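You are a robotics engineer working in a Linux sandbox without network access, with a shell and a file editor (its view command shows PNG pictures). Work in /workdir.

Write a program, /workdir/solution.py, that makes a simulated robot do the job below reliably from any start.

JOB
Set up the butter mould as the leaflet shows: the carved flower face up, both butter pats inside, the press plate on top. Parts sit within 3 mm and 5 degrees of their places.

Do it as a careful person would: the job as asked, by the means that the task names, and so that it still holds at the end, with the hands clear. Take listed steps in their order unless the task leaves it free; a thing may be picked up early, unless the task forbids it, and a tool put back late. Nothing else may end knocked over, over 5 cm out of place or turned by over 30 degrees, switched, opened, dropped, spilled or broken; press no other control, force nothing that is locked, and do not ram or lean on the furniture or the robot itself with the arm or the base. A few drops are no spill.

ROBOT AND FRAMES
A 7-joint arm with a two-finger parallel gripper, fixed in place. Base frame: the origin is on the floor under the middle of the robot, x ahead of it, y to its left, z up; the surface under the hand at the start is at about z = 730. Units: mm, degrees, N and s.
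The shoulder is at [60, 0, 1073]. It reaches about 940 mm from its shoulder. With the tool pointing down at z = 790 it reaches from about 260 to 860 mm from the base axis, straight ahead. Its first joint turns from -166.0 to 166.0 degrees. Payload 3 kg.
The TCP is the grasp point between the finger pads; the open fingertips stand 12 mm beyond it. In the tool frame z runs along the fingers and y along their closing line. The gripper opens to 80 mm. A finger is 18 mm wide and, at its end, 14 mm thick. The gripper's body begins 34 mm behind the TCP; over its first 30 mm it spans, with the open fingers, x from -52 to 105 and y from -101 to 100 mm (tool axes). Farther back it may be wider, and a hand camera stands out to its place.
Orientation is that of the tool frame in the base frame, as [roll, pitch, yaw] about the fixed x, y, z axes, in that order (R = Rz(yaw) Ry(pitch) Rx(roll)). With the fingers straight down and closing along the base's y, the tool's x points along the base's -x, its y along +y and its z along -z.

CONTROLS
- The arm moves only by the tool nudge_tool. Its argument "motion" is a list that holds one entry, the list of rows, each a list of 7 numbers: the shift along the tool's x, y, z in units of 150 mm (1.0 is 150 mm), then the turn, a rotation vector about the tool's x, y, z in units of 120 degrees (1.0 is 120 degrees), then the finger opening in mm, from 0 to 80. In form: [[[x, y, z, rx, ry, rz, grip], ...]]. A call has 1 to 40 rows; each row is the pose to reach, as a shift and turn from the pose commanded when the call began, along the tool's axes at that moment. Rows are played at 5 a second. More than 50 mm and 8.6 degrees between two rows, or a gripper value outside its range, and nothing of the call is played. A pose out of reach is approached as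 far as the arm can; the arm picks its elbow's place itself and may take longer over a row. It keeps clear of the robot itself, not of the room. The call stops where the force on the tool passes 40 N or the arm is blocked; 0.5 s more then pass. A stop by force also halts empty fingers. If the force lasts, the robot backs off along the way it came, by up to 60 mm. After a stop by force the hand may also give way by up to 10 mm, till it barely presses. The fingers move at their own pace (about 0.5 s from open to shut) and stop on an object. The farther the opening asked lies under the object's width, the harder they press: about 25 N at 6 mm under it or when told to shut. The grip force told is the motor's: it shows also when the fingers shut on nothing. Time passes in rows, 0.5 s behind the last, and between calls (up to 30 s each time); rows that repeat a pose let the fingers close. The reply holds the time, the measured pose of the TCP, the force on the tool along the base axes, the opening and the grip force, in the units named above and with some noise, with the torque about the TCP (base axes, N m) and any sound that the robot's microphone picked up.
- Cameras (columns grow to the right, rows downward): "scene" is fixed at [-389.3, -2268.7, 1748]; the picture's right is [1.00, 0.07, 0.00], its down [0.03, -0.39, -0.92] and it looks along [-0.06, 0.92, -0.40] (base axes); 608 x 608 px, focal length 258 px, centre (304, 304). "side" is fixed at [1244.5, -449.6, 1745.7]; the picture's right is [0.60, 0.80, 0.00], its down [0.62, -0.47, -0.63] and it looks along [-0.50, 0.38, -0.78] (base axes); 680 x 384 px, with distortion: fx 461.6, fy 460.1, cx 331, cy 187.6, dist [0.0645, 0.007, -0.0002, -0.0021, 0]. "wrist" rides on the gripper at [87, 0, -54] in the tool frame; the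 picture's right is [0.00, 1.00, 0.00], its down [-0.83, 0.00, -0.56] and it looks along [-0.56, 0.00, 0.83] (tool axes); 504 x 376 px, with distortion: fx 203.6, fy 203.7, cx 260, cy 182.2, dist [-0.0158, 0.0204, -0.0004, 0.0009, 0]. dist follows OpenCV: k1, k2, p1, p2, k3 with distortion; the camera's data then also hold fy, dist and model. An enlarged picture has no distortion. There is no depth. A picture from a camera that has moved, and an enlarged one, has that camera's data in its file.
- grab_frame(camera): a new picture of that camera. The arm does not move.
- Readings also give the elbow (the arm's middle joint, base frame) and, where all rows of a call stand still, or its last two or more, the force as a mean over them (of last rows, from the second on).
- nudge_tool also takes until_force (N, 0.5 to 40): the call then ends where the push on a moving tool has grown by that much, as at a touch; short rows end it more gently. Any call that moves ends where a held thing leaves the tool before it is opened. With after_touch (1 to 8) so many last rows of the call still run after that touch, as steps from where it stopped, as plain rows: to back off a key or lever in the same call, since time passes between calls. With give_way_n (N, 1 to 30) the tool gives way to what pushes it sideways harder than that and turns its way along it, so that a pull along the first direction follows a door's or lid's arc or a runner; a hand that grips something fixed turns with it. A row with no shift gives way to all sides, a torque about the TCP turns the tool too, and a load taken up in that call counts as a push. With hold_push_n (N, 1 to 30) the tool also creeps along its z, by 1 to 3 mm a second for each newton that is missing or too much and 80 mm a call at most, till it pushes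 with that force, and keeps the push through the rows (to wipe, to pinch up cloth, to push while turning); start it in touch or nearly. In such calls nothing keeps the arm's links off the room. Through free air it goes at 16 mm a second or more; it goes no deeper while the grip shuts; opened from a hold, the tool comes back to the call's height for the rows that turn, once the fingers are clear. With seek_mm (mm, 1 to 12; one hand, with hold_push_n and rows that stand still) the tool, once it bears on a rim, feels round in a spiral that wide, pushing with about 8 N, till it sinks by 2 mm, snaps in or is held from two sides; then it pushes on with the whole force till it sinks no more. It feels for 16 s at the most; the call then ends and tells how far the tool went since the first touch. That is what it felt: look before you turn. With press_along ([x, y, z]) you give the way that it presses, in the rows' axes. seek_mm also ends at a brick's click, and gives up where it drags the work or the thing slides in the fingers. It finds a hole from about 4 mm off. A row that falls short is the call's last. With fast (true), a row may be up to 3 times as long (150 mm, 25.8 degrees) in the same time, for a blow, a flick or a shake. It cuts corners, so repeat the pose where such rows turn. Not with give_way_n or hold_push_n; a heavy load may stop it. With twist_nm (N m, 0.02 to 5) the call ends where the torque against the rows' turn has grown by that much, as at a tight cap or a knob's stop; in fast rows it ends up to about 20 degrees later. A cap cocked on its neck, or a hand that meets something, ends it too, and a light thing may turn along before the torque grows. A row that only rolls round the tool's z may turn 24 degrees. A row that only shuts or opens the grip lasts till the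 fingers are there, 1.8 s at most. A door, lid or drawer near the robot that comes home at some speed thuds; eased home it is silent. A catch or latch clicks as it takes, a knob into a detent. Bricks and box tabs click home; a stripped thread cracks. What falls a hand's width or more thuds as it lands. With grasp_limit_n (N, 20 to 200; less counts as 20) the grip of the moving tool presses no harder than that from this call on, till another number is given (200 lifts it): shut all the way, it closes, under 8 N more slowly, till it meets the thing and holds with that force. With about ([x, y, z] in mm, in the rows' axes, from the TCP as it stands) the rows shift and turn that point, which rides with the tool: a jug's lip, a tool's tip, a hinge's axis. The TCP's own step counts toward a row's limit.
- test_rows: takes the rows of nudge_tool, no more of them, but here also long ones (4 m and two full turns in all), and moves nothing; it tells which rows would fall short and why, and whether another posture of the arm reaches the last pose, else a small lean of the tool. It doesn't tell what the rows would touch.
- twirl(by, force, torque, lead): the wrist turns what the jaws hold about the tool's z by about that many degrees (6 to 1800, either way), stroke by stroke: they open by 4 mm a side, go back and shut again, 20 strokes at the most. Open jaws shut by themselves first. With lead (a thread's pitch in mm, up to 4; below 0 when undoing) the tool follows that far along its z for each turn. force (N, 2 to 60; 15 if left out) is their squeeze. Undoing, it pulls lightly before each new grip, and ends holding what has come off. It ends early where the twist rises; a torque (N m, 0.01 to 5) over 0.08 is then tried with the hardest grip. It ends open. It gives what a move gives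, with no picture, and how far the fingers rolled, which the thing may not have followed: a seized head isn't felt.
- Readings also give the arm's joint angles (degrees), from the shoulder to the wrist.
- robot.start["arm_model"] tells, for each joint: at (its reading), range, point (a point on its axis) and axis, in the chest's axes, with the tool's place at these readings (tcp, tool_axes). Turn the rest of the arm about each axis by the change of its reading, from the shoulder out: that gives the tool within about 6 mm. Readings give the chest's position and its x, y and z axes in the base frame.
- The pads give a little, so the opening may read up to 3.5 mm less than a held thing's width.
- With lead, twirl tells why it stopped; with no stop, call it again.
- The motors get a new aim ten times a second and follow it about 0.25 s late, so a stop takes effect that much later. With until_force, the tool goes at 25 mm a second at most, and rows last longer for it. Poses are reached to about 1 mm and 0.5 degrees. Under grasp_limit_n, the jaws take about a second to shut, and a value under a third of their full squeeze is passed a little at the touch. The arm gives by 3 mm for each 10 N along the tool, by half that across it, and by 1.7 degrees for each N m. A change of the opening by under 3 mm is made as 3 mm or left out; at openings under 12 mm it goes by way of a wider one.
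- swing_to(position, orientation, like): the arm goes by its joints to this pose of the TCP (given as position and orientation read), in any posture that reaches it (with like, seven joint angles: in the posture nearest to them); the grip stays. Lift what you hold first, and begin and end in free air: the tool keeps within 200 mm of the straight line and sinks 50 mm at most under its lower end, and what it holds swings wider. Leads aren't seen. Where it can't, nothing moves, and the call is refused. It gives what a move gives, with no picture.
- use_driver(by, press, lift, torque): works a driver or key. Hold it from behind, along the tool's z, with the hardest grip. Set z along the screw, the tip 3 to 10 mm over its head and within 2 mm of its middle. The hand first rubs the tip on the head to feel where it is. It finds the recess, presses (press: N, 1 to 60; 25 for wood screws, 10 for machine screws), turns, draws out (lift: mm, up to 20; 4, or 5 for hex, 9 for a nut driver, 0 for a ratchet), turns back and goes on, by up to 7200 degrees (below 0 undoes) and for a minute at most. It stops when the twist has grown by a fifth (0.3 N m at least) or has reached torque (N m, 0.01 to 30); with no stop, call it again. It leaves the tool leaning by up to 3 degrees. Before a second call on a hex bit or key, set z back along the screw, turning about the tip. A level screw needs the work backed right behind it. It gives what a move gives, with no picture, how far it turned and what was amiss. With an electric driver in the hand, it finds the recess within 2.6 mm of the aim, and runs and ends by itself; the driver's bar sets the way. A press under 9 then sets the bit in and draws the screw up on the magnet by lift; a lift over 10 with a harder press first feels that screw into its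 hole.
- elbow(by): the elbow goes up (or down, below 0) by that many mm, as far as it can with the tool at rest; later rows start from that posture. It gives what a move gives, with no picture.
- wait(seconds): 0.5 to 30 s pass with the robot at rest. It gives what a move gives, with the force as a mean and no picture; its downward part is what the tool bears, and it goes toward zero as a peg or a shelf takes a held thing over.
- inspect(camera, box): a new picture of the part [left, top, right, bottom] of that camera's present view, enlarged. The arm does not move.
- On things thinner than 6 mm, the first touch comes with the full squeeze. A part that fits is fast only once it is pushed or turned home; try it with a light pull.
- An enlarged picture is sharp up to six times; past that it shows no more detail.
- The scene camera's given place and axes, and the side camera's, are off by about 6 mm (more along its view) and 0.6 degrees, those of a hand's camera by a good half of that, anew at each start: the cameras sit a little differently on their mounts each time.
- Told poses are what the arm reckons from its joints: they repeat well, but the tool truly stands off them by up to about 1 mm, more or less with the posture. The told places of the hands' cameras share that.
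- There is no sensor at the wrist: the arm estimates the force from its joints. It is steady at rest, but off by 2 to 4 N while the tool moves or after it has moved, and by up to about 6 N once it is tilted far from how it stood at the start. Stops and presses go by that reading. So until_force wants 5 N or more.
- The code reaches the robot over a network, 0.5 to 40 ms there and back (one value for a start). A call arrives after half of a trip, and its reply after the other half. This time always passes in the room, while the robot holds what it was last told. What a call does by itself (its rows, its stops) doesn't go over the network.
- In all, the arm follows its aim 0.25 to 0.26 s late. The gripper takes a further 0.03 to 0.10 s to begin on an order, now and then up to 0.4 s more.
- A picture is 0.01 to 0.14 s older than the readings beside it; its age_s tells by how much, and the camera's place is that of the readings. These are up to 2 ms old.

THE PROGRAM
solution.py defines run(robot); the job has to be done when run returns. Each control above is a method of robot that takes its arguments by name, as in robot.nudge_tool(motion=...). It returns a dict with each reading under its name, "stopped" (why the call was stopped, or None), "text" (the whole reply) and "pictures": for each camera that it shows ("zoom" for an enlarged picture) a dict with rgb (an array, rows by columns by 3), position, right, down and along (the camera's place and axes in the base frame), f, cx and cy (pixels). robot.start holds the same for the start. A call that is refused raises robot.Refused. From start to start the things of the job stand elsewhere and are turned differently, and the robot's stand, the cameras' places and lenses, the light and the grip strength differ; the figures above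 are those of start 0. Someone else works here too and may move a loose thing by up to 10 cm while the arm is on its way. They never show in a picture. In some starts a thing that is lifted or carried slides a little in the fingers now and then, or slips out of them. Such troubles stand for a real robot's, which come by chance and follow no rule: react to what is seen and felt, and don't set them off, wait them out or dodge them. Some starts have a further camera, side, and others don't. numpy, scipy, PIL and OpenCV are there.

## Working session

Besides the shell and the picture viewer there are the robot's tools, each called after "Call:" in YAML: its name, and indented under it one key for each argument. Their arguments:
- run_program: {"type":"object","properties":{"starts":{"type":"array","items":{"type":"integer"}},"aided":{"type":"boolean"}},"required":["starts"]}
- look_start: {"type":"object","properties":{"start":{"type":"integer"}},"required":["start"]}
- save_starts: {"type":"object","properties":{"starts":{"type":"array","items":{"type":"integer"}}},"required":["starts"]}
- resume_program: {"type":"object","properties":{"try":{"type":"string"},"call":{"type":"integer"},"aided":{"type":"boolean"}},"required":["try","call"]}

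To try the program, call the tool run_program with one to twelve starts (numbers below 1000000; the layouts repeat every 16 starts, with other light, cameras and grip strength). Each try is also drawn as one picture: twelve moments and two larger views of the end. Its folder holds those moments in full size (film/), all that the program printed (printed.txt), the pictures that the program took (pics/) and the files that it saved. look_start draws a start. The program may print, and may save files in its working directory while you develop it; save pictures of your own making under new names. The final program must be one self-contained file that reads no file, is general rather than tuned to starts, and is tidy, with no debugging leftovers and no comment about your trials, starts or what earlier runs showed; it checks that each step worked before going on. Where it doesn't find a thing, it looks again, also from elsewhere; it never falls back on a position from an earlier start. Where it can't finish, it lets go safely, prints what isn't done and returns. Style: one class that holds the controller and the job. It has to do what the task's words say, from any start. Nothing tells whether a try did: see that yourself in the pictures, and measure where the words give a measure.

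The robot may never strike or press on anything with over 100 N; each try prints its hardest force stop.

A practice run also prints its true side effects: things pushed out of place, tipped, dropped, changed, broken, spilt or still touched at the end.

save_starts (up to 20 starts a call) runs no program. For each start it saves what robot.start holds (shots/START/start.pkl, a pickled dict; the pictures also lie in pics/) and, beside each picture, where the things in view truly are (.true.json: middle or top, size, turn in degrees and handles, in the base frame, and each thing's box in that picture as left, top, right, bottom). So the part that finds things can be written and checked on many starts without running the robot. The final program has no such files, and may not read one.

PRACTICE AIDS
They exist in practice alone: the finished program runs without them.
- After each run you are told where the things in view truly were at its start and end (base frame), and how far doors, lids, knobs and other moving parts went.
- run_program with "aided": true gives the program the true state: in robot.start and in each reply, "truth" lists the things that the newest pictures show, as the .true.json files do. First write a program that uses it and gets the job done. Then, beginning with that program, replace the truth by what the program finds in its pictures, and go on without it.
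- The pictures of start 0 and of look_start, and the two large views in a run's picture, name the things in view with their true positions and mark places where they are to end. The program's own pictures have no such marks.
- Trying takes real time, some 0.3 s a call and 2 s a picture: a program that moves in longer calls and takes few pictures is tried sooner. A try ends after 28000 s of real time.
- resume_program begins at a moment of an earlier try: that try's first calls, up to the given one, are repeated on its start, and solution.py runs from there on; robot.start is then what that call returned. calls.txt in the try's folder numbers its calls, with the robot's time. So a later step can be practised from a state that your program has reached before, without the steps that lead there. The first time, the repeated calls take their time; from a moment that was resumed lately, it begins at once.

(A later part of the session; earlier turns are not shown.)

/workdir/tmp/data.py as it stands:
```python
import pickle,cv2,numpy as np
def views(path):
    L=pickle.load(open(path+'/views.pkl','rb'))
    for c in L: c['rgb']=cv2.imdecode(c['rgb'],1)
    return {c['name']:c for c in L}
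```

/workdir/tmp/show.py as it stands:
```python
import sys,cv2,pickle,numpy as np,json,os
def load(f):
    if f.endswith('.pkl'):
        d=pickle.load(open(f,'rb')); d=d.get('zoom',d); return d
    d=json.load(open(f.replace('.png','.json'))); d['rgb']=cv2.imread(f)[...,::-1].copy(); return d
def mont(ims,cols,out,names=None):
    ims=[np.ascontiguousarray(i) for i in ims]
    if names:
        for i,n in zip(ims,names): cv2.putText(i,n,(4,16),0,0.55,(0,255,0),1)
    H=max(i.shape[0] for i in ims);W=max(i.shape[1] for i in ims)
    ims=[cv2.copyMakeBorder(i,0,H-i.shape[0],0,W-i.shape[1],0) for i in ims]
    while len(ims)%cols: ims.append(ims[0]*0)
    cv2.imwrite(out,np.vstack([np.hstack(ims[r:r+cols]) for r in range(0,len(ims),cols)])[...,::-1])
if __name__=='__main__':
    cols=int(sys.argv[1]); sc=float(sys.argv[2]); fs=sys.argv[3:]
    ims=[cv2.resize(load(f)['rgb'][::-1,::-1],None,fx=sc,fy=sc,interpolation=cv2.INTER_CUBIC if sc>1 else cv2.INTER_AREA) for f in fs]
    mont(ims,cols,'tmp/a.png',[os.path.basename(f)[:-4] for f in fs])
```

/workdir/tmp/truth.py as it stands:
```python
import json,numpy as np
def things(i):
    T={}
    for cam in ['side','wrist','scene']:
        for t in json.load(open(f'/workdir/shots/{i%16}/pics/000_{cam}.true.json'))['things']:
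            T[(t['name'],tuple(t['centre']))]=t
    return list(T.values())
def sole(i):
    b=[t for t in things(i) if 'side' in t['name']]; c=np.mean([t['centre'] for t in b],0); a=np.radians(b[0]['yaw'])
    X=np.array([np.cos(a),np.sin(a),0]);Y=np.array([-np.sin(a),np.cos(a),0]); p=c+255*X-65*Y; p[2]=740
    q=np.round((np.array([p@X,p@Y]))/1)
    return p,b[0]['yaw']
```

```bash
cd /workdir && cat src/fit.py
```

```text
# ---------------------------------------------------------------- the hand

def hand_boxes(gap, lens):
    """The hand in the tool frame, for a finger opening and the camera's place."""
    half = gap / 2
    boxes = [box(-18, 18, -101, 101, -46, -34), box(-23, 23, -101, 101, -75, -46),
             box(-33, 33, -101, 101, -112, -75), box(-55, 55, -70, 70, -260, -112),
             box(-52, -30, -16, 16, -82, -46), box(23, 80, -6, 6, -102, -68)]
    for s in BOTH:
        boxes += [box(-9, 9, s * half, s * (half + 14), -7, 12),
                  box(-10, 10, s * (half + 6), s * (half + 19), -15, -7),
                  box(-11, 11, s * (half + 10), s * (half + 25), -34, -15)]
    return np.array([*boxes, box(-13, 21, -13, 13, -30, 6) + lens])


# ---------------------------------------------------------------- fitting shapes to pictures

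def project(view, points):
    seen = carry(inverse(view.camera), points)
    return view.centre + view.f * seen[..., :2] / np.maximum(seen[..., 2:], 1.0)


def sample(image, pixels):
    """The image's values at a 2-D array of pixels; zero outside the picture."""
    pixels = pixels.astype(np.float32)
    return cv2.remap(image, pixels[..., 0], pixels[..., 1], cv2.INTER_LINEAR)


def values_at(view, image, points):
    """An image's values at points that its view shows."""
    columns, rows = np.rint(project(view, points)).astype(int).T
    return image[rows, columns]


def likeness(tints, colour):
    """How well each tint fits a colour, from 0 to 1."""
    red, blue, least, most = colour
    light = tints[..., 2] - np.clip(tints[..., 2], least, most)
    width = 0.08 + 0.08 * abs(red)
    return np.exp(-0.5 * (((tints[..., 0] - red) / width) ** 2 + ((tints[..., 1] - blue) / 0.09) ** 2
                          + (light / 0.08) ** 2))


def visible(view, points, bodies):
    """Tells which points the view shows, given the bodies that may hide them."""
    pixels = project(view, points)
    shown = ((pixels > 6) & (pixels < np.array(view.image.shape[1::-1]) - 7)).all(1)
    for body in [*bodies, view.hand]:
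        back = inverse(body.pose)
        eye, hidden = carry(back, view.camera[:3, 3]), np.flatnonzero(shown)
        for boxes in (body.shape.bounds[None], body.shape.boxes):
            if len(hidden):
                enter, leave = ray_spans(eye, carry(back, points[hidden]) - eye, boxes)
                hidden = hidden[((enter < leave) & (enter < 1) & (leave > 0)).any(1)]
        shown[hidden] = False
    return shown


def outline(view, shape, place, frame, bodies):
    """The edges of a shape that a view shows.

    For each edge point: its pixel, the outward normal there, how far it moves along that normal
    for a step of the shape in the given frame, the pixels per mm, and how much it counts.
    """
    corner, along, face1, face2 = shape.edges.transpose(1, 0, 2)
    outward = unit(face1 + face2)
    core = corner - shape.bevel * (face1 + face2)
    sight = unit(carry(inverse(place), view.camera[:3, 3]) - core)
    facing = np.array([(sight * face1).sum(1), (sight * face2).sum(1)])
    rim = facing.min(0) < 0.05
    grazing = unit(np.cross(along, sight))
    grazing *= np.sign((grazing * outward).sum(1))[:, None]
    points = carry(place, core + shape.bevel * np.where(rim[:, None], grazing, outward))
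    keep = (facing.max(0) > 0.08) & (np.abs((sight * along).sum(1)) < 0.97) & (rim | (shape.bevel < 2))
    keep[keep] = visible(view, carry(place, (corner + 0.5 * outward)[keep]),
                         [*bodies, Record(shape=shape, pose=place)])
    points, to_camera = points[keep], view.camera[:3, :3]
    seen = carry(inverse(view.camera), points)
    along = along[keep] @ place[:3, :3].T @ to_camera
    tangent = unit(along[:, :2] - seen[:, :2] / seen[:, 2:] * along[:, 2:])
    normal = np.c_[-tangent[:, 1], tangent[:, 0]]
    scale = view.f / seen[:, 2]
    pull = np.c_[normal, -(normal * seen[:, :2]).sum(1) / seen[:, 2]] @ to_camera.T * scale[:, None]
    sign = np.where((pull @ place[:3, :3] * outward[keep]).sum(1) < 0, -1.0, 1.0)[:, None]
    pull = sign * pull @ frame[:3, :3]
    slope = np.c_[pull, np.radians(np.cross(carry(inverse(frame), points), pull))]
    lit = ((np.array([face1, face2]) @ place[2, :3] > 0.6) & (facing > 0.08)).any(0)
    return Record(view=view, pixels=project(view, points), normal=sign * normal, slope=slope, scale=scale,
                  weight=np.select([lit & rim, lit, rim], [1.0, 0.7, 0.5], 0.25)[keep])


def outlines(views, shape, place, frame, bodies):
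    lines = [outline(view, shape, place, frame, bodies) for view in views]
    return [line for line in lines if len(line.pixels) > 2]


def edge_strength(line, reach):
    """The colour step at each whole-pixel offset up to reach along an outline's normals, and its peaks."""
    offsets = np.arange(-reach - 1, reach + 2.0)[None, :, None] * line.normal[:, None]
    aside = line.normal[:, None, ::-1] * [-1, 1]
    limit = np.array(line.view.image.shape[1::-1]) - 1
    colours = sum(sample(line.view.image, np.clip(line.pixels[:, None] + offsets + k * aside, 0, limit))
                  for k in (-2, 0, 2)) / 3
    level = gaussian_filter1d(colours, 6, axis=1)[:, 1:-1] + 20
    strength = np.linalg.norm((colours[:, 2:] - colours[:, :-2]) / level, axis=-1) / 2
    peak = strength >= maximum_filter1d(strength, 3, axis=1)
    peak[:, [0, -1]] = False
    return strength, peak * strength ** 2 / (strength ** 2 + 0.02 ** 2)


def search(views, shape, place, frame, spread, bodies, rounds=(3000, 1200, 600, 600, 400, 400)):
    """Tries many steps of the given spread; returns the pose whose edges meet the most, and its score."""
    random = np.random.default_rng(0)
    lines = outlines(views, shape, place, frame, bodies)
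    if not lines:
        return place, 0.0
    slope = np.vstack([line.slope for line in lines]).astype(np.float32)
    scale = np.median(np.concatenate([line.scale for line in lines]))
    weight = np.concatenate([line.weight for line in lines])
    reach = int(np.clip(3 * np.linalg.norm(slope * spread, axis=1).max(), 6, 90))
    peaks = np.vstack([edge_strength(line, reach)[1] for line in lines])
    peaks = np.pad(peaks - 0.5 * gaussian_filter1d(peaks, 4 * scale, axis=1), ((0, 0), (1, 1)))
    mean, cover = np.zeros(6), np.diag(np.square(spread))
    for count in rounds:
        width = np.sqrt(np.median((slope @ cover * slope).sum(1)))
        blur = max(0.3 * width, 0.4 * scale, 1.0)
        field = np.minimum(gaussian_filter1d(peaks, blur, axis=1) * blur * 2.5, 1.0)
        steps = random.multivariate_normal(mean, cover, count)
        index = np.clip(np.rint(steps.astype(np.float32) @ slope.T).astype(int) + reach + 1, 0, 2 * reach + 2)
        score = field[np.arange(len(slope)), index] @ weight / weight.sum() - 0.004 * ((steps / spread) ** 2).sum(1)
        best = steps[np.argsort(-score)[:25]]
        mean, cover = best[:8].mean(0), np.cov(best.T) + 0.1 * cover
    return frame @ from_step(best[0]) @ inverse(frame) @ place, score.max()


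def refine(views, shape, place, expected, frame, spread, bodies):
    """Draws the shape onto the nearest edges, held to the expected pose by the given spread.

    Returns a body, with the share of its outline that lies on edges and the fit's information matrix.
    """
    support, points, information = 0.0, 0, np.zeros((6, 6))
    hold = 1 / np.square(spread)
    for window in (1.5, 1.0, 0.7, 0.6):
        information, pull, hits = np.zeros((6, 6)), np.zeros(6), []
        for line in outlines(views, shape, place, frame, bodies):
            width = np.maximum(window * line.scale, 1.2)
            reach = int(2 * width.max() + 2)
            strength, peaks = edge_strength(line, reach)
            offsets = np.arange(-reach, reach + 1)
            choice = peaks * np.sqrt(strength) * np.exp(-0.5 * (offsets / width[:, None]) ** 2)
            rows, at = np.arange(len(choice)), choice.argmax(1).clip(1, 2 * reach - 1)
            before, here, after = (strength[rows, at + k] for k in (-1, 0, 1))
            curve = np.minimum(2 * (before + after - 2 * here), -1e-6)
            offset = offsets[at] + np.clip((before - after) / curve, -0.5, 0.5)
            weight = line.weight * peaks[rows, at] / (1 + (offset / width) ** 2) ** 2 / (0.36 * (1 + line.scale ** 2))
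            information += line.slope.T @ (line.slope * weight[:, None])
            pull += line.slope.T @ (weight * offset)
            hits.append(np.c_[peaks[rows, at] * (np.abs(offset) < 1.3 * width), line.weight])
        if not hits:
            break
        hits = np.vstack(hits)
        support, points = np.average(hits[:, 0], weights=hits[:, 1]), len(hits)
        strayed = to_step(inverse(frame) @ place @ inverse(expected) @ frame)
        step = np.linalg.solve(information + np.diag(hold), pull - hold * strayed)
        place = frame @ from_step(step) @ inverse(frame) @ place
    return Record(shape=shape, pose=place, support=support, points=points, information=information)


def fit(views, shape, expected, spread, bodies, frame=None):
    """Finds a shape near its expected pose. The spread tells how far off that may be, along and
    about the axes of the frame, which is the shape's own at its middle if none is given."""
    frame = expected @ pose(shape.middle) if frame is None else frame
    spread = np.array(spread, float)
    place = search(views, shape, expected, frame, spread, bodies)[0]
    if spread.max() > 3:
        place = search(views, shape, place, frame, np.minimum(spread, np.maximum(spread / 4, 1)), bodies)[0]
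    return refine(views, shape, place, expected, frame, spread, bodies)


def calibrate(views, sole):
    """The camera's true place on its mount and the sole's pose, from views of the sole from all round."""
    fits = [fit([view], SOLE, sole, (6, 6, 4, 0.5, 0.5, 1.5), [], sole) for view in views]
    fits = [(view, refine([view], SOLE, found.pose, found.pose, sole, (10, 10, 10, 3, 3, 3), []))
            for view, found in zip(views, fits) if found.support > 0.5]
    if len(fits) < 4:
        return None
    wobble = np.diag(np.square([0.3, 0.3, 0.3, 0.05, 0.05, 0.05]))
    weights = [np.linalg.cholesky(np.linalg.inv(4 * np.linalg.inv(found.information + 1e-3 * np.eye(6)) + wobble)).T
               for _, found in fits]

    def misfit(steps):
        mount, back = from_step(steps[:6]), inverse(sole @ from_step(steps[6:]))
        errors = [weight @ to_step(back @ view.told @ mount @ inverse(view.camera) @ found.pose)
                  for weight, (view, found) in zip(weights, fits)]
        return np.concatenate([*errors, steps[:6] / [4, 4, 4, 0.4, 0.4, 0.4], steps[9:11] / 0.05])

    steps = least_squares(misfit, np.zeros(12), loss="soft_l1", f_scale=2).x
    return from_step(steps[:6]), sole @ from_step(steps[6:])


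# ---------------------------------------------------------------- finding things

def find_work_board(view):
    """The best match for the blue work board in a view, and the share of it that matches."""
    cell, level = 5.0, TABLE_HEIGHT + BOARD_THICKNESS
    line = np.arange(-1200, 1200, cell)
    pixels = project(view, lattice(line, line, [level])).reshape(len(line), -1, 2)
    tint = view.tints[..., 1] - view.tints[..., 0]
    blue = np.clip((tint - np.percentile(tint, 98.5) + 0.3) / 0.15, 0, 1).astype(np.float32)
    blue, other = sample(blue, pixels), sample(1 - blue, pixels)
    near = np.arange(-420, 421, cell)
    best = (-np.inf, None)
    for yaw in range(0, 180, 3):
        x, y, _ = np.abs(carry(turn("z", -yaw), lattice(near, near, [0]))).T.reshape(3, len(near), -1)
        kernel = np.select([(x < 125) & (y < 65), (x < 380) & (y < 140), (x < 405) & (y < 175)], [-0.5, 1, -0.6])
        score = (cv2.filter2D(blue, -1, kernel, borderType=cv2.BORDER_CONSTANT)
                 - 0.3 * cv2.filter2D(other, -1, kernel.clip(0), borderType=cv2.BORDER_CONSTANT))
        if score.max() > best[0]:
            middle = line[list(np.unravel_index(score.argmax(), score.shape))]
            facing_away = abs(wrap(yaw + 90 - heading(middle))) < 90
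            best = score.max(), shift(*middle, level) @ turn("z", yaw if facing_away else yaw - 180)
    return best[1], best[0] * cell ** 2 / (760 * 280)


def camera_pose(picture):
    axes = Rotation.from_matrix(np.array([picture["right"], picture["down"], picture["along"]]).T)
    return pose(picture["position"], axes.as_matrix())


def upward_tints(views, body, bodies):
    """The colours of a body's upward faces, for each view that shows them."""
    shape = body.shape
    points = shape.skin + 0.3 * shape.normals
    within = inside(shape.skin - 4 * shape.normals, shape.boxes + [[0.5], [-0.5]])
    points = carry(body.pose, points[within & (shape.normals @ body.pose[2, :3] > 0.6)])
    tints = [values_at(view, view.tints, points[visible(view, points, [*bodies, body])]) for view in views]
    return [some for some in tints if len(some) > 3]


def looks_like(kind, views, body, bodies):
    """How well the colours at a body's place fit a kind of part, from 0 to 1."""
    tints = upward_tints(views, body, bodies)
    if not tints:
        return 0.0
    share = max(likeness(some, COLOURS[kind]).mean() for some in tints)
    if kind in ("flower", "press"):
        points = carry(body.pose, lattice((-7, 0, 7), (-7, 0, 7), (KNOB_HEIGHT - 4, KNOB_HEIGHT + 4)))
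        tints = np.vstack([values_at(view, view.tints, points[visible(view, points, bodies)]) for view in views])
        knobbed = len(tints) > 0 and likeness(tints, COLOURS["knob"]).mean() > 0.25
        share *= knobbed == (kind == "press")
    return share


def sightings(kind, views, board, bodies):
    """The places on and round the work board where a kind's colour shows, the likeliest first."""
    cell, size = 6.0, np.ptp(SHAPES[kind].bounds, axis=0).max()
    xs, ys, zs = np.arange(-540, 600, cell), np.arange(-380, 230, cell), (6, 24, 42)
    points = carry(board, lattice(xs, ys, zs))
    match, count = np.ones(len(points)), np.zeros(len(points), int)
    for view in views:
        like = likeness(view.tints, COLOURS[kind])
        if kind in PALE_WOOD:
            scale = view.f / (view.camera[2, 3] - board[2, 3])
            wide, narrow = (np.ones([int(length * scale)] * 2, np.uint8) for length in (100, 36))
            standing_out = cv2.morphologyEx(view.tints[..., 2], cv2.MORPH_TOPHAT, wide)
            like *= np.clip(standing_out / 0.1 - 1.4, 0, 1)
            like = cv2.morphologyEx(like, cv2.MORPH_CLOSE, narrow)
        shown = visible(view, points, bodies)
        match[shown] = np.minimum(match[shown], values_at(view, like, points[shown]))
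        count += shown & (unit(view.camera[:3, 3] - points)[:, 2] > 0.65)
    match = (match * np.array([0, 0.3, 1])[count.clip(0, 2)]).reshape(len(xs), len(ys), -1).max(2)
    density = cv2.GaussianBlur(match, (0, 0), 0.3 * size / cell) - 0.6 * cv2.GaussianBlur(match, (0, 0), size / cell)
    plan, places = lattice(xs, ys), []
    while len(places) < 5 and density.max() > 0.02:
        places.append(plan[density.argmax()])
        density[(np.linalg.norm(plan - places[-1], axis=1) < 0.5 * size).reshape(density.shape)] = 0
    return [carry(board, [x, y, 0]) for x, y in places]


def identify(kind, views, guesses, spread, bodies):
    """Fits a part from the most promising of some guessed poses; None if no fit looks like it."""
    shape, spread = SHAPES[kind], np.array(spread, float)
    for keep in (5, 3):
        tried = [search(views, shape, guess, pose(carry(guess, shape.middle)), spread, bodies, (1200, 400, 300, 200))
                 for guess in guesses]
        guesses = [place for place, _ in sorted(tried, key=lambda trial: -trial[1])[:keep]]
    found = [fit(views, shape, guess, np.minimum(spread, 3), bodies) for guess in guesses]
    for body in found:
        body.colour = looks_like(kind, views, body, bodies)
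        body.score = body.support + 0.3 * body.colour
    found = [body for body in found if body.support > 0.6 and body.points > 30 and body.colour > 0.4]
    return max(found, key=lambda body: body.score, default=None)
```

```bash
cd /workdir && cat src/plan.py && cat src/dev.py && cat tmp/lib.py
```

```text
# ---------------------------------------------------------------- the arm's reach

DOWN = np.diag([-1.0, 1.0, -1.0])
FLANGE, WRIST_OFFSET, FULL_STRETCH, ROLL_RANGE = 207.0, 88.0, 711.0, (-200.0, 114.0)


def posture(tools, shoulder):
    """For tool poses: coordinates to move by, the last joint's angle and the arm's stretch.

    The coordinates are the position, the tilt, and a yaw that never jumps within the joint's range.
    """
    axis = tools[..., :3, 2]
    tilt = unit(np.cross(-UP, axis)) * np.degrees(np.arccos(np.clip(-axis[..., 2:], -1, 1)))
    hub = tools[..., :3, 3] - FLANGE * axis - shoulder
    front = Rotation.from_rotvec(-tilt, degrees=True).apply(-tools[..., :3, 0])
    roll = wrap(heading(hub) - heading(front) + 45) - 45
    wrist = hub - WRIST_OFFSET * unit(hub - (hub * axis).sum(-1, keepdims=True) * axis)
    coordinates = np.concatenate([tools[..., :3, 3], tilt, (heading(hub) - roll)[..., None]], -1)
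    return Record(coordinates=coordinates, roll=roll, stretch=np.linalg.norm(wrist, axis=-1))


def strain(tools, shoulder):
    """A cost that grows near the arm's limits and is infinite past them."""
    arm = posture(tools, shoulder)
    spare_roll = np.minimum(arm.roll - ROLL_RANGE[0], ROLL_RANGE[1] - arm.roll)
    spare_reach = FULL_STRETCH - arm.stretch
    cost = np.maximum(1 - spare_roll / 30, 0) + 1.5 * np.maximum(1 - spare_reach / 15, 0)
    return np.where((spare_roll < 0) | (spare_reach < 0) | (arm.stretch < 230), np.inf, cost)


def route(start, end, shoulder, stride):
    """Poses from one to another, at most a stride and a few degrees apart."""
    first, last = (posture(tool, shoulder).coordinates for tool in (start, end))
    way = last - first
    angle = np.linalg.norm(way[3:6]) + abs(way[6])
    count = int(np.ceil(max(np.linalg.norm(way[:3]) / stride, angle / min(stride / 4, 8), 1)))
    return [from_step(at[:6]) @ turn("z", at[6]) @ pose(rotation=DOWN) for at in np.linspace(first, last, count + 1)[1:]]


# ---------------------------------------------------------------- free space

MAP_CORNER, MAP_SIZE = np.array([-700, -520]), (1400, 1000)


def height_map(board, bodies):
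    """The height of the highest thing over each square mm on and round the work board."""
    heights = np.full(MAP_SIZE, -BOARD_THICKNESS, np.float32)
    for body in bodies:
        corners = carry(inverse(board), corners_of(body))[:, :2] - MAP_CORNER
        low, high = (np.clip(np.rint(end), 0, MAP_SIZE).astype(int) for end in (corners.min(0), corners.max(0) + 1))
        to_body, above = inverse(body.pose) @ board, 500
        starts = carry(to_body, lattice(*map(np.arange, low + MAP_CORNER, high + MAP_CORNER), [above]))
        enter, leave = ray_spans(starts.astype(np.float32), -to_body[:3, 2].astype(np.float32),
                                 body.shape.boxes.astype(np.float32))
        patch = heights[low[0]:high[0], low[1]:high[1]]
        np.maximum(patch, np.where(enter < leave, above - enter, -np.inf).max(1).reshape(patch.shape), out=patch)
    return Record(board=board, heights=heights)


def widened(ground, margin):
    """A height map in which everything is wider by a margin."""
    disc = cv2.getStructuringElement(cv2.MORPH_ELLIPSE if margin < 10 else cv2.MORPH_RECT, (2 * margin + 1,) * 2)
    return Record(board=ground.board, heights=cv2.dilate(ground.heights, disc))


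def headroom(ground, frames, points):
    """For each frame, the least height over the ground of the points that ride with it."""
    frames = (inverse(ground.board) @ frames).astype(np.float32)
    placed = frames[..., :3, :3] @ points.T.astype(np.float32) + frames[..., :3, 3:]
    x, y = (np.clip(np.rint(placed[..., k, :]) - MAP_CORNER[k], 0, MAP_SIZE[k] - 1).astype(int) for k in (0, 1))
    return (placed[..., 2, :] - ground.heights[x, y]).min(-1)


def hand_points(gap, lens):
    """Points on the hand's outside, closer together on its lower end."""
    boxes = hand_boxes(gap, lens)
    fine, coarse = surface(boxes, 9)[0], surface(boxes, 25)[0]
    return np.vstack([fine[fine[:, 2] > -60], coarse[coarse[:, 2] <= -60]])


# ---------------------------------------------------------------- grips

# The ways to hold each part: the closing line, the width there, and the middle of that width.
X, Y, Z = np.eye(3)
HOLDS = {
    "flower": [(Y, 54, 0)],
    "side": [(Y, 12, 0), (Z, 76, 38)],
    "end": [(X, 10, 0), (Y, 65, 0), (Z, 66, 33)],
    "clamp": [(X, 16, 0), (Z, 28, 38)],
    "pat": [(Y, 50, 0), (X, 49, 0), (Z, 42, 21)],
    "press": [(turn("z", angle)[:3, 0], 30, 0) for angle in range(0, 180, 30)],
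}
PAD = lattice(np.linspace(-7.5, 7.5, 6), [0], np.linspace(-5, 10.5, 9))


def grips_for(kind, hold, up):
    """Tool poses in a part's frame for one hold, coming from about the given side, and their costs."""
    shape, (closing, width, middle) = SHAPES[kind], hold
    across = np.cross(closing, up)
    if kind == "press":
        places = np.array([(KNOB_HEIGHT - 1) * Z])
    else:
        half, top = np.ptp(shape.bounds @ across) / 2, (shape.bounds @ up).max()
        sideways = np.arange(0, half - 4, 7)
        places = middle * closing + shape.middle @ across * across + lattice(
            np.r_[-sideways[:0:-1], sideways], top + np.r_[3:-12:-1.5, -12:-38:-5]) @ [across, up]
    pitches = np.arange(-60, 61, 7.5)
    turns = Rotation.from_rotvec(pitches[:, None] * closing, degrees=True).as_matrix()
    grips = np.tile(np.eye(4), (len(places), len(pitches), 2, 1, 1))
    grips[..., :3, :3] = turns[:, None] @ [np.c_[-s * across, s * closing, -up] for s in BOTH]
    grips[..., :3, 3] = places[:, None, None]
    grips = grips.reshape(-1, 4, 4)
    pads = (grips[:, :3, :3] @ PAD.T + grips[:, :3, 3:]).transpose(0, 2, 1)
    core = shape.bounds + np.array([[1], [-1]]) * shape.bevel * (1 - np.abs(closing))
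    if kind == "press":
        cover = np.ones(len(grips))
    else:
        faces = [pads + s * (width / 2 - 0.5) * closing for s in BOTH]
        cover = np.min([(inside(face, shape.boxes) & inside(face, core[None])).mean(1) for face in faces], axis=0)
    lever = np.abs((grips[:, :3, 3] - shape.middle) @ across)
    depth = (shape.bounds @ up).max() - grips[:, :3, 3] @ up
    pitch = np.degrees(np.arccos(np.clip(-grips[:, :3, 2] @ up, -1, 1)))
    cost = 4 * (1 - cover) + lever / 25 + pitch / 15 + np.abs(depth - 14) / 40
    return grips[cover > 0.27], cost[cover > 0.27]


def upward_axis(place):
    """The axis of a frame that points up the most, with its sign."""
    axis = np.abs(place[2, :3]).argmax()
    return np.eye(3)[axis] * np.sign(place[2, axis])


def plan_transfer(part, targets, before, after, shoulder, lens):
    """The best way to take a part from where it is to one of some target poses; None if there is none.

    Before and after are the height maps with and without the part.
    """
    up, best = upward_axis(part.pose), Record(cost=np.inf)
    grounds = [(widened(ground, 2), widened(ground, 7)) for ground in (before, after)]
    leans = (0, 3, -3, 5, -5, 7, -7) if part.racked else (0,)
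    for hold, target, lean in product(HOLDS[part.kind], targets, leans):
        closing, width, _ = hold
        if max(abs(closing @ part.pose[2, :3]), abs(closing @ target[2, :3])) > 0.5 or abs(lean) > best.cost:
            continue
        grips, costs = grips_for(part.kind, hold, up)
        start = part.pose @ from_step(np.r_[0, 0, 0, lean * np.cross(closing, up)])
        ends = [start @ grips, target @ grips]
        costs = costs + abs(lean) + sum(np.maximum(strain(tools, shoulder), strain(shift(z=70) @ tools, shoulder))
                                        + np.abs(posture(tools, shoulder).roll) / 300 for tools in ends)
        gaps = [[(min(width + room + 2.4 * abs(lean), 80), cost) for room, cost in ((24, 0), (14, 0.3), (8, 1.2))],
                [(min(width + room, 80), cost) for room, cost in ((12, 0), (7, 0.3))]]
        hands = [[hand_points(gap, lens) for gap, _ in options] for options in gaps]
        order = np.argsort(costs)
        for batch in np.array_split(order, len(order) // 300 + 1):
            if not costs[batch[0]] < best.cost:
                break
            extras = []
            for tools, (tight, loose), options, points in zip(ends, grounds, gaps, hands):
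                extras.append([np.where(headroom(tight, tools[batch], hand) > 1.2, cost, np.inf)
                               + (headroom(loose, tools[batch], hand[hand[:, 2] < -10]) < 5)
                               for (_, cost), hand in zip(options, points)])
            totals = costs[batch] + sum(np.min(extra, axis=0) for extra in extras)
            at = totals.argmin()
            if totals[at] < best.cost:
                before_gap, after_gap = (options[np.argmin(extra, axis=0)[at]][0] for options, extra in zip(gaps, extras))
                best = Record(cost=totals[at], part=part, target=target, grip=grips[batch[at]], tool=ends[0][batch[at]],
                              width=width, opening=before_gap, release=after_gap)
    return best if np.isfinite(best.cost) else None



# ================================================================ development logging
import pickle, time, traceback
np.set_printoptions(precision=2, suppress=True, linewidth=220)
_log = open("log.txt", "w")
_rec = dict(views=[], fits=[])
def LOG(*a):
    print(*a, file=_log, flush=True)
_names = {id(v): k for k, v in SHAPES.items()}
_names.update({id(SOLE): "sole", id(LEAFLET): "leaflet", id(LEAFLET_ZONE): "zone", id(WORK_BOARD): "board"})
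_fit = fit
_job = None
def rel(T):
    return to_step(inverse(_job.sole.pose) @ T) if _job.sole else to_step(T)
def fit(views, shape, expected, spread, bodies, frame=None):
    r = _fit(views, shape, expected, spread, bodies, frame)
    ids = [v.id for v in views]
    _rec["fits"].append(dict(views=ids, name=_names.get(id(shape)), pose=r.pose.copy(), expected=expected.copy(), support=r.support, spread=spread,
                             frame=frame, bodies=[(_names.get(id(b.shape)), b.pose.copy()) for b in bodies]))
    LOG(f"      fit#{len(_rec['fits'])-1}", _names.get(id(shape)), "v", ids if len(ids) < 4 else f"{ids[0]}..{ids[-1]}", rel(r.pose), "d", to_step(inverse(expected) @ r.pose), f"s={r.support:.2f} n={r.points}")
    return r
def _wrap(name, show=lambda s, a, r: ""):
    f = getattr(ButterMould, name)
    def g(self, *a, **k):
        LOG(f"> {name}", *[x for x in a if isinstance(x, (str, int, float))], f"t={self.time:.0f}")
        try:
            r = f(self, *a, **k)
        except Exception as e:
            LOG(f"! {name}: {e!r}")
            raise
        t = show(self, a, r)
        if t: LOG(f"< {name}", t)
        return r
    setattr(ButterMould, name, g)
def _plan(p):
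    return "none" if not p else f"{p.part.kind} cost={p.cost:.2f} grip={to_step(p.grip @ pose(rotation=DOWN))} w={p.width} open={p.opening} rel={p.release} target={rel(p.target)}"
for _n, _s in dict(find_mould=lambda s, a, r: f"{to_step(s.sole.pose)} E={to_step(s.mount_error)} tint={s.sole_tint}",
                   survey=lambda s, a, r: "".join(f"\n   {p.kind} {rel(p.pose)} seat={p.seat} racked={p.racked}" for p in s.parts),
                   discover=lambda s, a, r: f"{r}" + (f" {rel(s.parts[-1].pose)} s={s.parts[-1].support:.2f} c={s.parts[-1].colour:.2f}" if r else ""),
                   plan=lambda s, a, r: _plan(r), pick=lambda s, a, r: f"gap={s.gap}", insert=lambda s, a, r: f"held at {rel(s.tool @ s.grip)}",
                   see_work=lambda s, a, r: f"seat {rel(r)} grip {to_step(inverse(s.grip) @ pose(rotation=DOWN))}", let_go=lambda s, a, r: "",
                   misfit=lambda s, a, r: f"{r}", install=lambda s, a, r: "ok").items():
    _wrap(_n, _s)
_read = ButterMould.read
def read(self, reply):
    _read(self, reply); self.time = reply["time"]; self.reply = reply
ButterMould.read = read
_play = ButterMould.play
def play(self, path, touch=None):
    try:
        return _play(self, path, touch)
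    finally:
        r = self.reply; p = posture(self.tool, self.shoulder)
        LOG("    play", len(path), "T" if touch else "", rel(self.tool)[:3], "err", to_step(inverse(path[-1]) @ self.tool), f"gap={self.gap} g={r['grasp_force']} F={r['contact_force']} roll={p.roll:.0f} str={p.stretch:.0f} J={[round(j) for j in r['joint angles']]}", r["stopped"] or "",
            *[l for l in r["text"].split("\n") if l.startswith(("sound", "heard")) or "reach" in l])
ButterMould.play = play
_view_of = ButterMould.view_of
def view_of(self, picture):
    v = _view_of(self, picture); v.id = len(_rec["views"])
    d = dict(picture); d["rgb"] = cv2.imencode(".png", d["rgb"])[1]
    _rec["views"].append(dict(d, tool=self.tool, gap=self.gap))
    return v
ButterMould.view_of = view_of
def run(robot):
    global _job
    _job = ButterMould(robot); t = time.process_time()
    try:
        _job.work()
    except Exception as e:
        LOG(traceback.format_exc()); print("FAILED", repr(e))
    _rec.update(E=_job.mount_error, tint=_job.sole_tint, sole=_job.sole and _job.sole.pose, mount=_job.mount, board=_job.board and _job.board.pose)
    pickle.dump(_rec, open("rec.pkl", "wb"))
    print("seated", sum(p.seat is not None for p in _job.parts if hasattr(p, "seat")), "views", len(_rec["views"]), f"time {_job.time:.0f} cpu {time.process_time() - t:.0f}")
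import sys,time,pickle; sys.path[:0]=['/workdir/tmp']
for _f in ('geo','fit','plan'):
    try: exec(compile(open(f'/workdir/src/{_f}.py').read(),f'/workdir/src/{_f}.py','exec'))
    except FileNotFoundError: pass
from data import views as loadviews
from show import mont
from truth import things, sole as truesole
np.set_printoptions(precision=2,suppress=True,linewidth=200)
def mk(c,E=np.eye(4),ref=0):
    told=camera_pose(c); rgb=c['rgb'].astype(np.float32)
    b=hand_boxes(c['gap'],np.zeros(3))[:-1]+[[-1.5],[1.5]]
    l=np.log(cv2.GaussianBlur(rgb,(0,0),1.2)+4)
    return Record(told=told,camera=told@E,f=c['f'],centre=np.array([c['cx'],c['cy']])-.5,rgb=c['rgb'],name=c.get('name'),
       hand=Record(pose=c['tool'],shape=Record(boxes=b,bounds=np.array([b[:,0].min(0),b[:,1].max(0)]))),
       image=cv2.GaussianBlur(rgb,(0,0),0.9),tints=np.dstack([l[...,0]-l[...,1],l[...,2]-l[...,1],l[...,1]])-ref)
def draw(v,items,bodies=(),im=None,col=(0,255,0)):
    im=v.rgb.copy() if im is None else im
    for b in items:
        l=outline(v,b.shape,b.pose,b.pose,[o for o in bodies if o is not b])
        for a in l.pixels: cv2.circle(im,tuple(int(x*8) for x in a),6,col,-1,cv2.LINE_AA,3)
    return im
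KIND={'carved flower plate':'flower','grooved side board':'side','dark end board':'end','red clamp':'clamp','butter pat':'pat','knobbed press plate':'press','butter mould sole':'sole'}
def trueparts(s):
    out=[]
    for t in things(s):
        if t['name'] in KIND:
            k=KIND[t['name']]; out.append((k,shift(*t['centre'])@turn('z',t['yaw'])@shift(z=-t['size'][2]/2),t['tilt']))
    return out
```

```bash
cd /workdir && cat src/job.py
```

```text
# ---------------------------------------------------------------- the job

# The leaflet's steps, each with its seats in the mould's frame.
STEPS = {
    "flower": [shift(z=30)],
    "side": [shift(0, 34, 20) @ turn("z", 180), shift(0, -34, 20)],
    "end": [shift(59.5 * s, 0, 30) for s in BOTH],
    "clamp": [shift(84 * s, 0, 60) for s in BOTH],
    "pat": [shift(26.5 * s, 0, 44) for s in BOTH],
    "press": [shift(z=86)],
}
NAMES = {"flower": "flower plate", "side": "side board", "end": "end board", "clamp": "clamp",
         "pat": "butter pat", "press": "press plate"}
ENTRY = {"flower": 6, "side": 10, "end": 66, "clamp": 28, "pat": 52, "press": 10}
PAT_FALL = 22.0
RACK_SLOTS = {"side": [shift(-255, y, 2) @ turn("z", yaw) for y in (27, 83) for yaw in (0, 180)],
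              "end": [shift(x, -75, 2) for x in (-262, -318)]}
TOUCH = 7.0


def alike(kind):
    """The turns that leave a part as it was."""
    return [np.eye(4)] if kind == "side" else [np.eye(4), turn("z", 180)]


class ButterMould:
    """Holds what is known of the work place, moves the arm and does the job.

    A step that goes wrong raises RuntimeError; the job then takes stock and goes on from what it sees.
    """

    def __init__(self, robot):
        self.robot, start = robot, robot.start
        self.read(start)
        self.aim, self.opening = self.tool, 80.0
        picture = start["pictures"]["wrist"]
        self.lens = Record(f=picture["f"], centre=np.array([picture["cx"], picture["cy"]]),
                           size=np.array(picture["rgb"].shape[1::-1]))
        self.mount, self.mount_error = inverse(self.tool) @ camera_pose(picture), np.eye(4)
        self.shoulder = np.array(start["chest position"]) + start["arm_model"]["point"][0] @ np.array(start["chest axes"])
        self.sole_tint = np.zeros(3, np.float32)
        self.board = self.leaflet = self.sole = self.held = self.grip = None
        self.parts = []

    # ------------------------------------------------------------ moving

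    def read(self, reply):
        self.tool = pose(reply["position"], Rotation.from_euler("xyz", reply["orientation"], degrees=True).as_matrix())
        self.gap = reply["finger_gap"]

    def play(self, path, touch=None):
        """Plays a short path in one call. Returns whether a touch ended it."""
        rows = [[*(to_step(inverse(self.aim) @ at) / ([150] * 3 + [120] * 3)).tolist(), float(self.opening)] for at in path]
        limit = {"until_force": touch} if touch else {}
        reply = self.robot.nudge_tool(motion=[rows + rows[-1:]], **limit)
        self.read(reply)
        distance, angle = apart(path[-1], self.tool)
        self.aim = self.tool if reply["stopped"] or distance > 2.5 or angle > 1.5 else path[-1]
        if self.held and ("left the tool" in str(reply["stopped"]) or self.gap < self.opening + 1):
            self.parts.remove(self.held)
            name, self.held = NAMES[self.held.kind], None
            raise RuntimeError(f"the {name} slipped out of the fingers")
        if reply["stopped"] and not touch:
            raise RuntimeError(f"the arm was stopped: {reply['stopped']}")
        if not reply["stopped"] and (distance > 6 or angle > 3):
            raise RuntimeError("the arm fell short of a pose")
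        return bool(reply["stopped"])

    def move(self, *targets, stride=35.0, touch=None):
        """Goes straight from pose to pose. Returns whether a touch ended the way."""
        path = []
        for start, end in zip([self.aim, *targets], targets):
            path += route(start, end, self.shoulder, stride)
        return any(self.play(path[at:at + 20], touch) for at in range(0, len(path), 20))

    def feel(self, target, stride=5.0):
        """Moves slowly by what the measured pose lacks of the target. Returns whether it touched."""
        return self.move(target @ inverse(self.tool) @ self.aim, stride=stride, touch=TOUCH)

    def set_opening(self, opening):
        self.opening = opening
        self.play([self.aim] * 4)

    def travel(self, target):
        """Goes to a pose over everything in the way, and slowly down where the pose is near things."""
        points = hand_points(max(self.gap, self.opening), self.mount[:3, 3])
        if self.held:
            points = np.vstack([points, carry(self.grip, self.held.shape.skin)])
        way = np.array([self.aim, *route(self.aim, target, self.shoulder, 12)])
        ground = widened(self.ground(self.held), 20)
        np.maximum(ground.heights, 54, out=ground.heights)
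        safe = (way[:, 2, 3] - headroom(ground, way, points)).max() + (18 if self.held else 30)
        start, end = (shift(z=max(safe - at[2, 3], 0)) @ at for at in (self.aim, target))
        self.move(start, end, stride=25 if self.held else 40)
        if end[2, 3] > target[2, 3] + 0.5 and self.move(target, stride=10, touch=TOUCH):
            raise RuntimeError("something was in the way")

    # ------------------------------------------------------------ seeing

    def bodies(self, *left_out):
        """Everything known to stand on the table."""
        known = [self.board, self.leaflet, self.sole, *self.parts]
        return [body for body in known if body and not any(body is other for other in left_out)]

    def ground(self, *left_out):
        return height_map(self.board.pose, self.bodies(*left_out))

    def view_of(self, picture):
        """A wrist picture made ready for fitting."""
        rgb, told = picture["rgb"].astype(np.float32), camera_pose(picture)
        red, green, blue = np.log(cv2.GaussianBlur(rgb, (0, 0), 1.2) + 4).transpose(2, 0, 1)
        hand = hand_boxes(self.gap, self.mount[:3, 3])[:-1] + [[-1.0], [1.0]]
        return Record(told=told, camera=told @ self.mount_error, f=picture["f"],
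                      centre=np.array([picture["cx"], picture["cy"]]) - 0.5, image=cv2.GaussianBlur(rgb, (0, 0), 0.9),
                      tints=np.dstack([red - green, blue - green, green]) - self.sole_tint,
                      hand=Record(pose=self.tool, shape=Record(boxes=hand, bounds=bounds_of(hand))))

    def look(self, points=None):
        """A view from where the hand is, enlarged to hold just the given points."""
        size = self.lens.size
        middle, half = size / 2, size / 2
        if points is not None:
            self.lens.camera = self.tool @ self.mount @ self.mount_error
            pixels = np.clip(project(self.lens, points), 0, size)
            half = size / 2 * np.clip(((np.ptp(pixels, axis=0) + 40) / size).max(), 0.25, 1)
            middle = np.clip((pixels.min(0) + pixels.max(0)) / 2, half, size - half)
        part = np.rint(np.r_[middle - half, middle + half]).astype(int).tolist()
        return self.view_of(self.robot.inspect(camera="wrist", box=part)["pictures"]["zoom"])

    def face(self, point, roll, distance, slant, pitch=0):
        """Brings the camera to look at a point, from a side given by the last joint's angle."""
        outward = point - self.shoulder
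        yaw = turn("z", heading(outward) - roll)
        sight = carry(yaw @ turn("y", -slant), -UP)
        tool = pose(point - distance * sight) @ yaw @ pose(rotation=DOWN) @ turn("y", pitch) @ pose(-self.mount[:3, 3])
        ground, points = widened(self.ground(), 25), hand_points(80, self.mount[:3, 3])
        np.maximum(ground.heights, 80, out=ground.heights)
        for _ in range(60):
            if posture(tool, self.shoulder).stretch > FULL_STRETCH - 15:
                tool = pose(-10 * unit(tool[:3, 3] - self.shoulder)) @ tool
            elif headroom(ground, tool, points) < 30:
                tool = shift(z=10) @ tool
        self.travel(tool)

    def find_mould(self):
        """Finds the work board and the sole, and with the sole the camera's true place on the hand."""
        for bearing in (None, 0, 45, -45, 90, -90):
            if bearing is not None:
                self.move(turn("z", bearing) @ pose((400, 0, TABLE_HEIGHT + 380), DOWN))
            board, match = find_work_board(self.view_of(self.robot.start["pictures"]["wrist"]) if bearing is None else self.look())
            if match < 0.1:
                continue
            self.board, self.leaflet = Record(shape=WORK_BOARD, pose=board), Record(shape=LEAFLET_ZONE, pose=board @ LEAFLET_PLACE)
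            self.face(board[:3, 3], 0, 400, 25)
            views = [self.look()]
            self.board.pose = find_work_board(views[0])[0]
            sole = fit(views, SOLE, self.board.pose @ shift(y=-10), (15, 15, 3, 0.5, 0.5, 3), [])
            if sole.support < 0.6:
                continue
            for roll, slant, pitch in ((0, 45, -20), (80, 50, -25), (70, 10, 15), (-90, 50, -25), (-90, 0, 25), (-175, 15, 0)):
                self.face(carry(sole.pose, 30 * UP), roll, 260, slant, pitch)
                views.append(self.look(corners_of(sole)))
            result = calibrate(views[1:], sole.pose)
            if result:
                self.mount_error, sole.pose = result
                for view in views:
                    view.camera = view.told @ self.mount_error
                self.sole, self.board.pose = sole, sole.pose @ shift(y=10)
                self.sole_tint = np.median(np.vstack(upward_tints(views, sole, [])), axis=0)
                return views
        raise RuntimeError("the mould's sole was not found")

    def find_leaflet(self, views):
        """Narrows the room kept for the leaflet to where it stands, if the views show that."""
        guesses = [self.board.pose @ shift(x) for x in range(-80, 121, 40)]
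        fits = [fit(views, LEAFLET, guess @ LEAFLET_PLACE, (15, 8, 0.5, 0.3, 0.3, 2), self.bodies(self.leaflet),
                    guess @ pose(LEAFLET_PLACE[:3, 3])) for guess in guesses]
        found = max(fits, key=lambda found: found.support)
        if found.support > 0.75 and found.points > 100:
            self.leaflet = found

    def level(self, part, views):
        """Lays a part's pose flat on what it stands on, if the views agree with that."""
        lean = np.cross(part.pose[:3, :3] @ upward_axis(part.pose), UP)
        frame = pose(carry(part.pose, part.shape.middle))
        flat = frame @ from_step(np.r_[0, 0, 0, np.degrees(lean)]) @ inverse(frame) @ part.pose
        foot = corners_of(Record(shape=part.shape, pose=flat))[:, 2].min() - self.board.pose[2, 3]
        lack = min((height - foot for height in ((2,) if part.racked else (-BOARD_THICKNESS, 0, 30))), key=abs)
        if np.linalg.norm(lean) < 0.08 and abs(lack) < 5:
            found = fit(views, part.shape, shift(z=lack) @ flat, (2, 2, 0.4, 0.2, 0.2, 2), self.bodies(part), frame)
            if found.support > part.support - 0.1:
                part.pose = found.pose

    def confirm(self, part, views, spread):
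        """Fits a known part anew. Returns whether it is still there, or None if the views don't show it."""
        others = self.bodies(part)
        found = fit(views, part.shape, part.pose, spread, others, pose(carry(part.pose, part.shape.middle)))
        if found.points < 20:
            return None
        if found.support < 0.6 or looks_like(part.kind, views, found, others) < 0.25:
            return False
        part.pose, part.support = found.pose, found.support
        return True

    def discover(self, kind, views):
        """Looks in the views for one more part of a kind. Returns whether it found one."""
        bodies, board = self.bodies(), self.board.pose
        free = [board @ slot for slot in RACK_SLOTS.get(kind, [])
                if all(apart(board @ slot, part.pose)[0] > 20 for part in self.parts)]
        found = identify(kind, views, free, (5, 5, 1, 1.5, 1.5, 2), bodies) if free else None
        racked = found is not None
        for place in [] if racked else sightings(kind, views, board, bodies):
            guesses = [pose(place - 2 * UP) @ turn("z", yaw) for yaw in range(0, 180, 15)]
            other = identify(kind, views, guesses, (9, 9, 4, 4, 4, 6), bodies)
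            if other and (not found or other.score > found.score):
                found = other
            if found and found.score > 1.1:
                break
        if found:
            found.kind, found.racked, found.seat = kind, racked, None
            self.parts.append(found)
            self.level(found, views)
        return found is not None

    def lacking(self):
        return [kind for kind, seats in STEPS.items() if sum(part.kind == kind for part in self.parts) < len(seats)]

    def survey(self, near, thorough=False):
        """Looks round the work board, first near a point, until every part is accounted for."""
        views = []
        zones = sorted(carry(self.board.pose, lattice((-270, 0, 270), [-35], [25])), key=lambda at: np.linalg.norm(at - near))
        for middle in zones:
            fresh = []
            for roll in (70, -15, -110):
                self.face(middle, roll, 350, 20)
                fresh.append(self.look(carry(pose(middle) @ pose(rotation=self.board.pose[:3, :3]), lattice((-200, 200), (-200, 200), [0]))))
            views += fresh
            for part in [part for part in self.parts if np.linalg.norm(part.pose[:3, 3] - middle) < 260]:
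                if part.seat is None and self.confirm(part, fresh, (3, 3, 2, 2, 2, 3)) is False:
                    self.parts.remove(part)
            if thorough and middle is not zones[-1]:
                continue
            for kind in sorted(STEPS, key=("side", "end", "pat", "clamp", "flower", "press").index):
                while kind in self.lacking() and self.discover(kind, views):
                    pass
            if not self.lacking():
                break
        return views

    # ------------------------------------------------------------ taking and placing

    def plan(self, part, targets):
        return plan_transfer(part, targets, self.ground(), self.ground(part), self.shoulder, self.mount[:3, 3])

    def seat_targets(self, kind, seat):
        lift = shift(z=PAT_FALL if kind == "pat" else 0)
        return [lift @ self.sole.pose @ STEPS[kind][seat] @ turned for turned in alike(kind)]

    def seated(self, *kinds):
        return [part for part in self.parts if part.seat is not None and part.kind in kinds]

    def open_seats(self, kind):
        return [seat for seat in range(len(STEPS[kind])) if all(part.seat != seat for part in self.seated(kind))]

    def choose(self, kind):
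        """The next part of a kind and its seat, such that the other one is served well too."""
        loose, seats = [part for part in self.parts if part.kind == kind and part.seat is None], self.open_seats(kind)
        if not loose:
            raise RuntimeError(f"a {NAMES[kind]} was not found")
        plans = {(index, seat): self.plan(part, self.seat_targets(kind, seat))
                 for (index, part), seat in product(enumerate(loose), seats)}
        costs = {pair: plan.cost if plan else 100 for pair, plan in plans.items()}
        pairs = min((list(enumerate(order)) for order in permutations(seats, len(loose))),
                    key=lambda pairs: sum(costs[pair] for pair in pairs))
        pair = min(pairs, key=costs.get)
        if not plans[pair]:
            raise RuntimeError(f"there is no way to take the {NAMES[kind]}")
        return plans[pair], pair[1]

    def pick(self, plan, targets):
        """Looks at a part from close by, takes it and lifts it clear. Returns the plan as carried out."""
        part, name = plan.part, NAMES[plan.part.kind]
        self.opening = 80.0
        for _ in range(3):
            hover = shift(z=corners_of(part)[:, 2].max() + 55 - plan.tool[2, 3]) @ plan.tool
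            self.travel(hover)
            views = [self.look(corners_of(part))]
            if not self.confirm(part, views, (4, 4, 2, 3, 3, 3)):
                self.parts.remove(part)
                raise RuntimeError(f"the {name} is no longer where it was")
            self.level(part, views)
            earlier, plan = plan, self.plan(part, targets)
            if not plan:
                raise RuntimeError(f"there is no way to take the {name}")
            if (apart(earlier.tool, plan.tool) < (25, 20)).all():
                break
        else:
            raise RuntimeError(f"the {name} gave no steady sight")
        away = unit(UP - (UP @ plan.tool[:3, 1]) * plan.tool[:3, 1])
        above = pose((corners_of(part)[:, 2].max() + 25 - plan.tool[2, 3]) * away) @ plan.tool
        self.opening = plan.opening
        self.move(above, stride=15)
        if self.feel(pose(3 * away) @ plan.tool) or self.feel(plan.tool):
            raise RuntimeError(f"the hand met something on its way to the {name}")
        self.set_opening(max(plan.width - 8, 0))
        if abs(self.gap - plan.width) > 3:
            self.set_opening(plan.opening)
            raise RuntimeError(f"the fingers missed the {name}")
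        self.held, self.grip = part, inverse(plan.grip)
        rise = ENTRY[part.kind] + 5 if part.seat is not None else 18
        self.move(pose(rise * away) @ self.aim, stride=4)
        part.racked, part.seat = False, None
        return plan

    def see_grip(self, view):
        """Measures how the held part lies in the hand."""
        part, others = self.held, self.bodies(self.held)
        free = 1.5 if part.kind == "press" else 0.4
        fits = [fit([view], part.shape, self.tool @ self.grip, (slide, 0.6, slide, free, pitch, free), others, self.tool)
                for slide, pitch in ((1.5, 1.5), (6, 10))]
        found = fits[1] if fits[1].support > fits[0].support + 0.06 else fits[0]
        if found.support < 0.5:
            raise RuntimeError(f"the {NAMES[part.kind]} could not be made out in the hand")
        part.pose, self.grip = found.pose, inverse(self.tool) @ found.pose

    def see_mould(self, view):
        """Follows the sole, and all that sits on it, to where a view shows it."""
        others = self.bodies(self.sole)
        found = fit([view], SOLE, self.sole.pose, (1, 1, 0.5, 0.1, 0.1, 0.4), others, self.sole.pose)
        if found.points < 30:
            return
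        if found.support < 0.5:
            raise RuntimeError("the sole is no longer where it was")
        for body in [*self.seated(*STEPS), self.sole]:
            body.pose = found.pose @ inverse(self.sole.pose) @ body.pose

    def true_seat(self, kind, seat):
        """A seat's pose, fitted to the boards that already stand round it."""
        nominal = self.sole.pose @ STEPS[kind][seat]
        if kind in ("flower", "side"):
            return shift(z=0) @ nominal @ shift(y=-0.2 if kind == "side" else 0)
        along = [STEPS[kind][seat][0, 3]] if kind in ("end", "clamp") else [-59.5, 59.5]
        meant, seen = [], []
        for board in self.seated("side"):
            for x in along:
                board_seat = STEPS["side"][board.seat]
                point = (x * board_seat[0, 0], 0, 76)
                meant.append(carry(self.sole.pose @ board_seat, point))
                seen.append(carry(board.pose, point))
        meant, seen = (np.array(points)[:, :2] @ [1, 1j] for points in (meant, seen))
        angle = np.angle(np.vdot(meant - meant.mean(), seen - seen.mean()), deg=True)
        return (shift(seen.mean().real, seen.mean().imag) @ turn("z", angle)
                @ shift(-meant.mean().real, -meant.mean().imag) @ nominal)

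    def see_work(self, kind, seat):
        """Measures the held part and its seat in one picture; returns the seat's pose."""
        self.held.pose = self.tool @ self.grip
        view = self.look(np.vstack([corners_of(self.held), corners_of(self.sole)]))
        self.see_grip(view)
        self.see_mould(view)
        for board in self.seated("side") if kind != "side" else []:
            if self.confirm(board, [view], (0.7, 0.7, 0.3, 0.2, 0.2, 0.3)) is False:
                raise RuntimeError("a side board is out of place")
        return self.true_seat(kind, seat)

    def insert(self, plan, seat):
        """Lowers the held part into its seat by touch, and tries again a little aside where it catches."""
        part, kind = self.held, self.held.kind
        turned = min(alike(kind), key=lambda turned: apart(self.true_seat(kind, seat) @ turned, plan.target)[1])
        entry = ENTRY[kind]
        self.travel(shift(z=entry + 20) @ self.true_seat(kind, seat) @ turned @ inverse(self.grip))
        for aside in ((0, 0), (0, 0), (0, 0.7), (0, -0.7), (0.8, 0), (-0.8, 0), (0, 1.4), (0, -1.4)):
            for height in (entry + 6, entry + 3):
                goal = self.see_work(kind, seat) @ shift(*aside) @ turned @ inverse(self.grip)
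                touched = self.feel(shift(z=height) @ goal)
            last = -2.5
            if kind == "pat":
                last = 1.5 - headroom(widened(self.ground(part), 1), goal, hand_points(plan.release, self.mount[:3, 3]))
            for height in (entry + 1.5, entry - 4, last):
                touched = touched or self.feel(shift(z=height) @ goal)
            if self.tool[2, 3] - goal[2, 3] < max(last, 0) + 2.5:
                return
            self.move(shift(z=goal[2, 3] + entry + 10 - self.aim[2, 3]) @ self.aim, stride=5)
        raise RuntimeError(f"the {NAMES[kind]} would not go in")

    def let_go(self, opening):
        """Opens the fingers and draws them up and away from the part."""
        part, self.held = self.held, None
        part.pose = self.tool @ self.grip
        self.set_opening(opening)
        rise = corners_of(part)[:, 2].max() + 20 - self.aim[2, 3]
        self.move(shift(z=rise) @ self.aim, stride=6)
        self.opening = 80.0
        self.move(shift(z=45) @ self.aim, stride=15)

    def misfit(self, part, seat):
        """How far a part is from a seat, in mm and degrees."""
        middle = pose(part.shape.middle)
        return min((apart(self.sole.pose @ STEPS[part.kind][seat] @ turned @ middle, part.pose @ middle)
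                    for turned in alike(part.kind)), key=lambda error: error[1])

    def install(self, kind):
        """Puts one more part of a kind in its place and checks that it sits there."""
        plan, seat = self.choose(kind)
        part = plan.part
        plan = self.pick(plan, self.seat_targets(kind, seat))
        self.insert(plan, seat)
        self.let_go(plan.release)
        part.pose = shift(z=(self.sole.pose @ STEPS[kind][seat])[2, 3] - part.pose[2, 3]) @ part.pose
        views = [self.look(corners_of(self.sole))]
        self.face(carry(part.pose, part.shape.middle), posture(self.aim, self.shoulder).roll * 0.5 - 40, 230, 20)
        views.append(self.look(corners_of(self.sole)))
        self.see_mould(views[-1])
        if not self.confirm(part, views, (2, 2, 2, 2, 2, 2)):
            self.parts.remove(part)
            raise RuntimeError(f"the {NAMES[kind]} was not seen in its place")
        if (self.misfit(part, seat) > (3, 5)).any():
            raise RuntimeError(f"the {NAMES[kind]} does not sit in its place")
        part.seat = seat

    def work(self):
        views = self.find_mould()
        self.find_leaflet(views + self.survey(carry(self.board.pose, (-270, 0, 0)), thorough=True))
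        for kind in STEPS:
            while self.open_seats(kind):
                self.install(kind)


def run(robot):
    ButterMould(robot).work()
```

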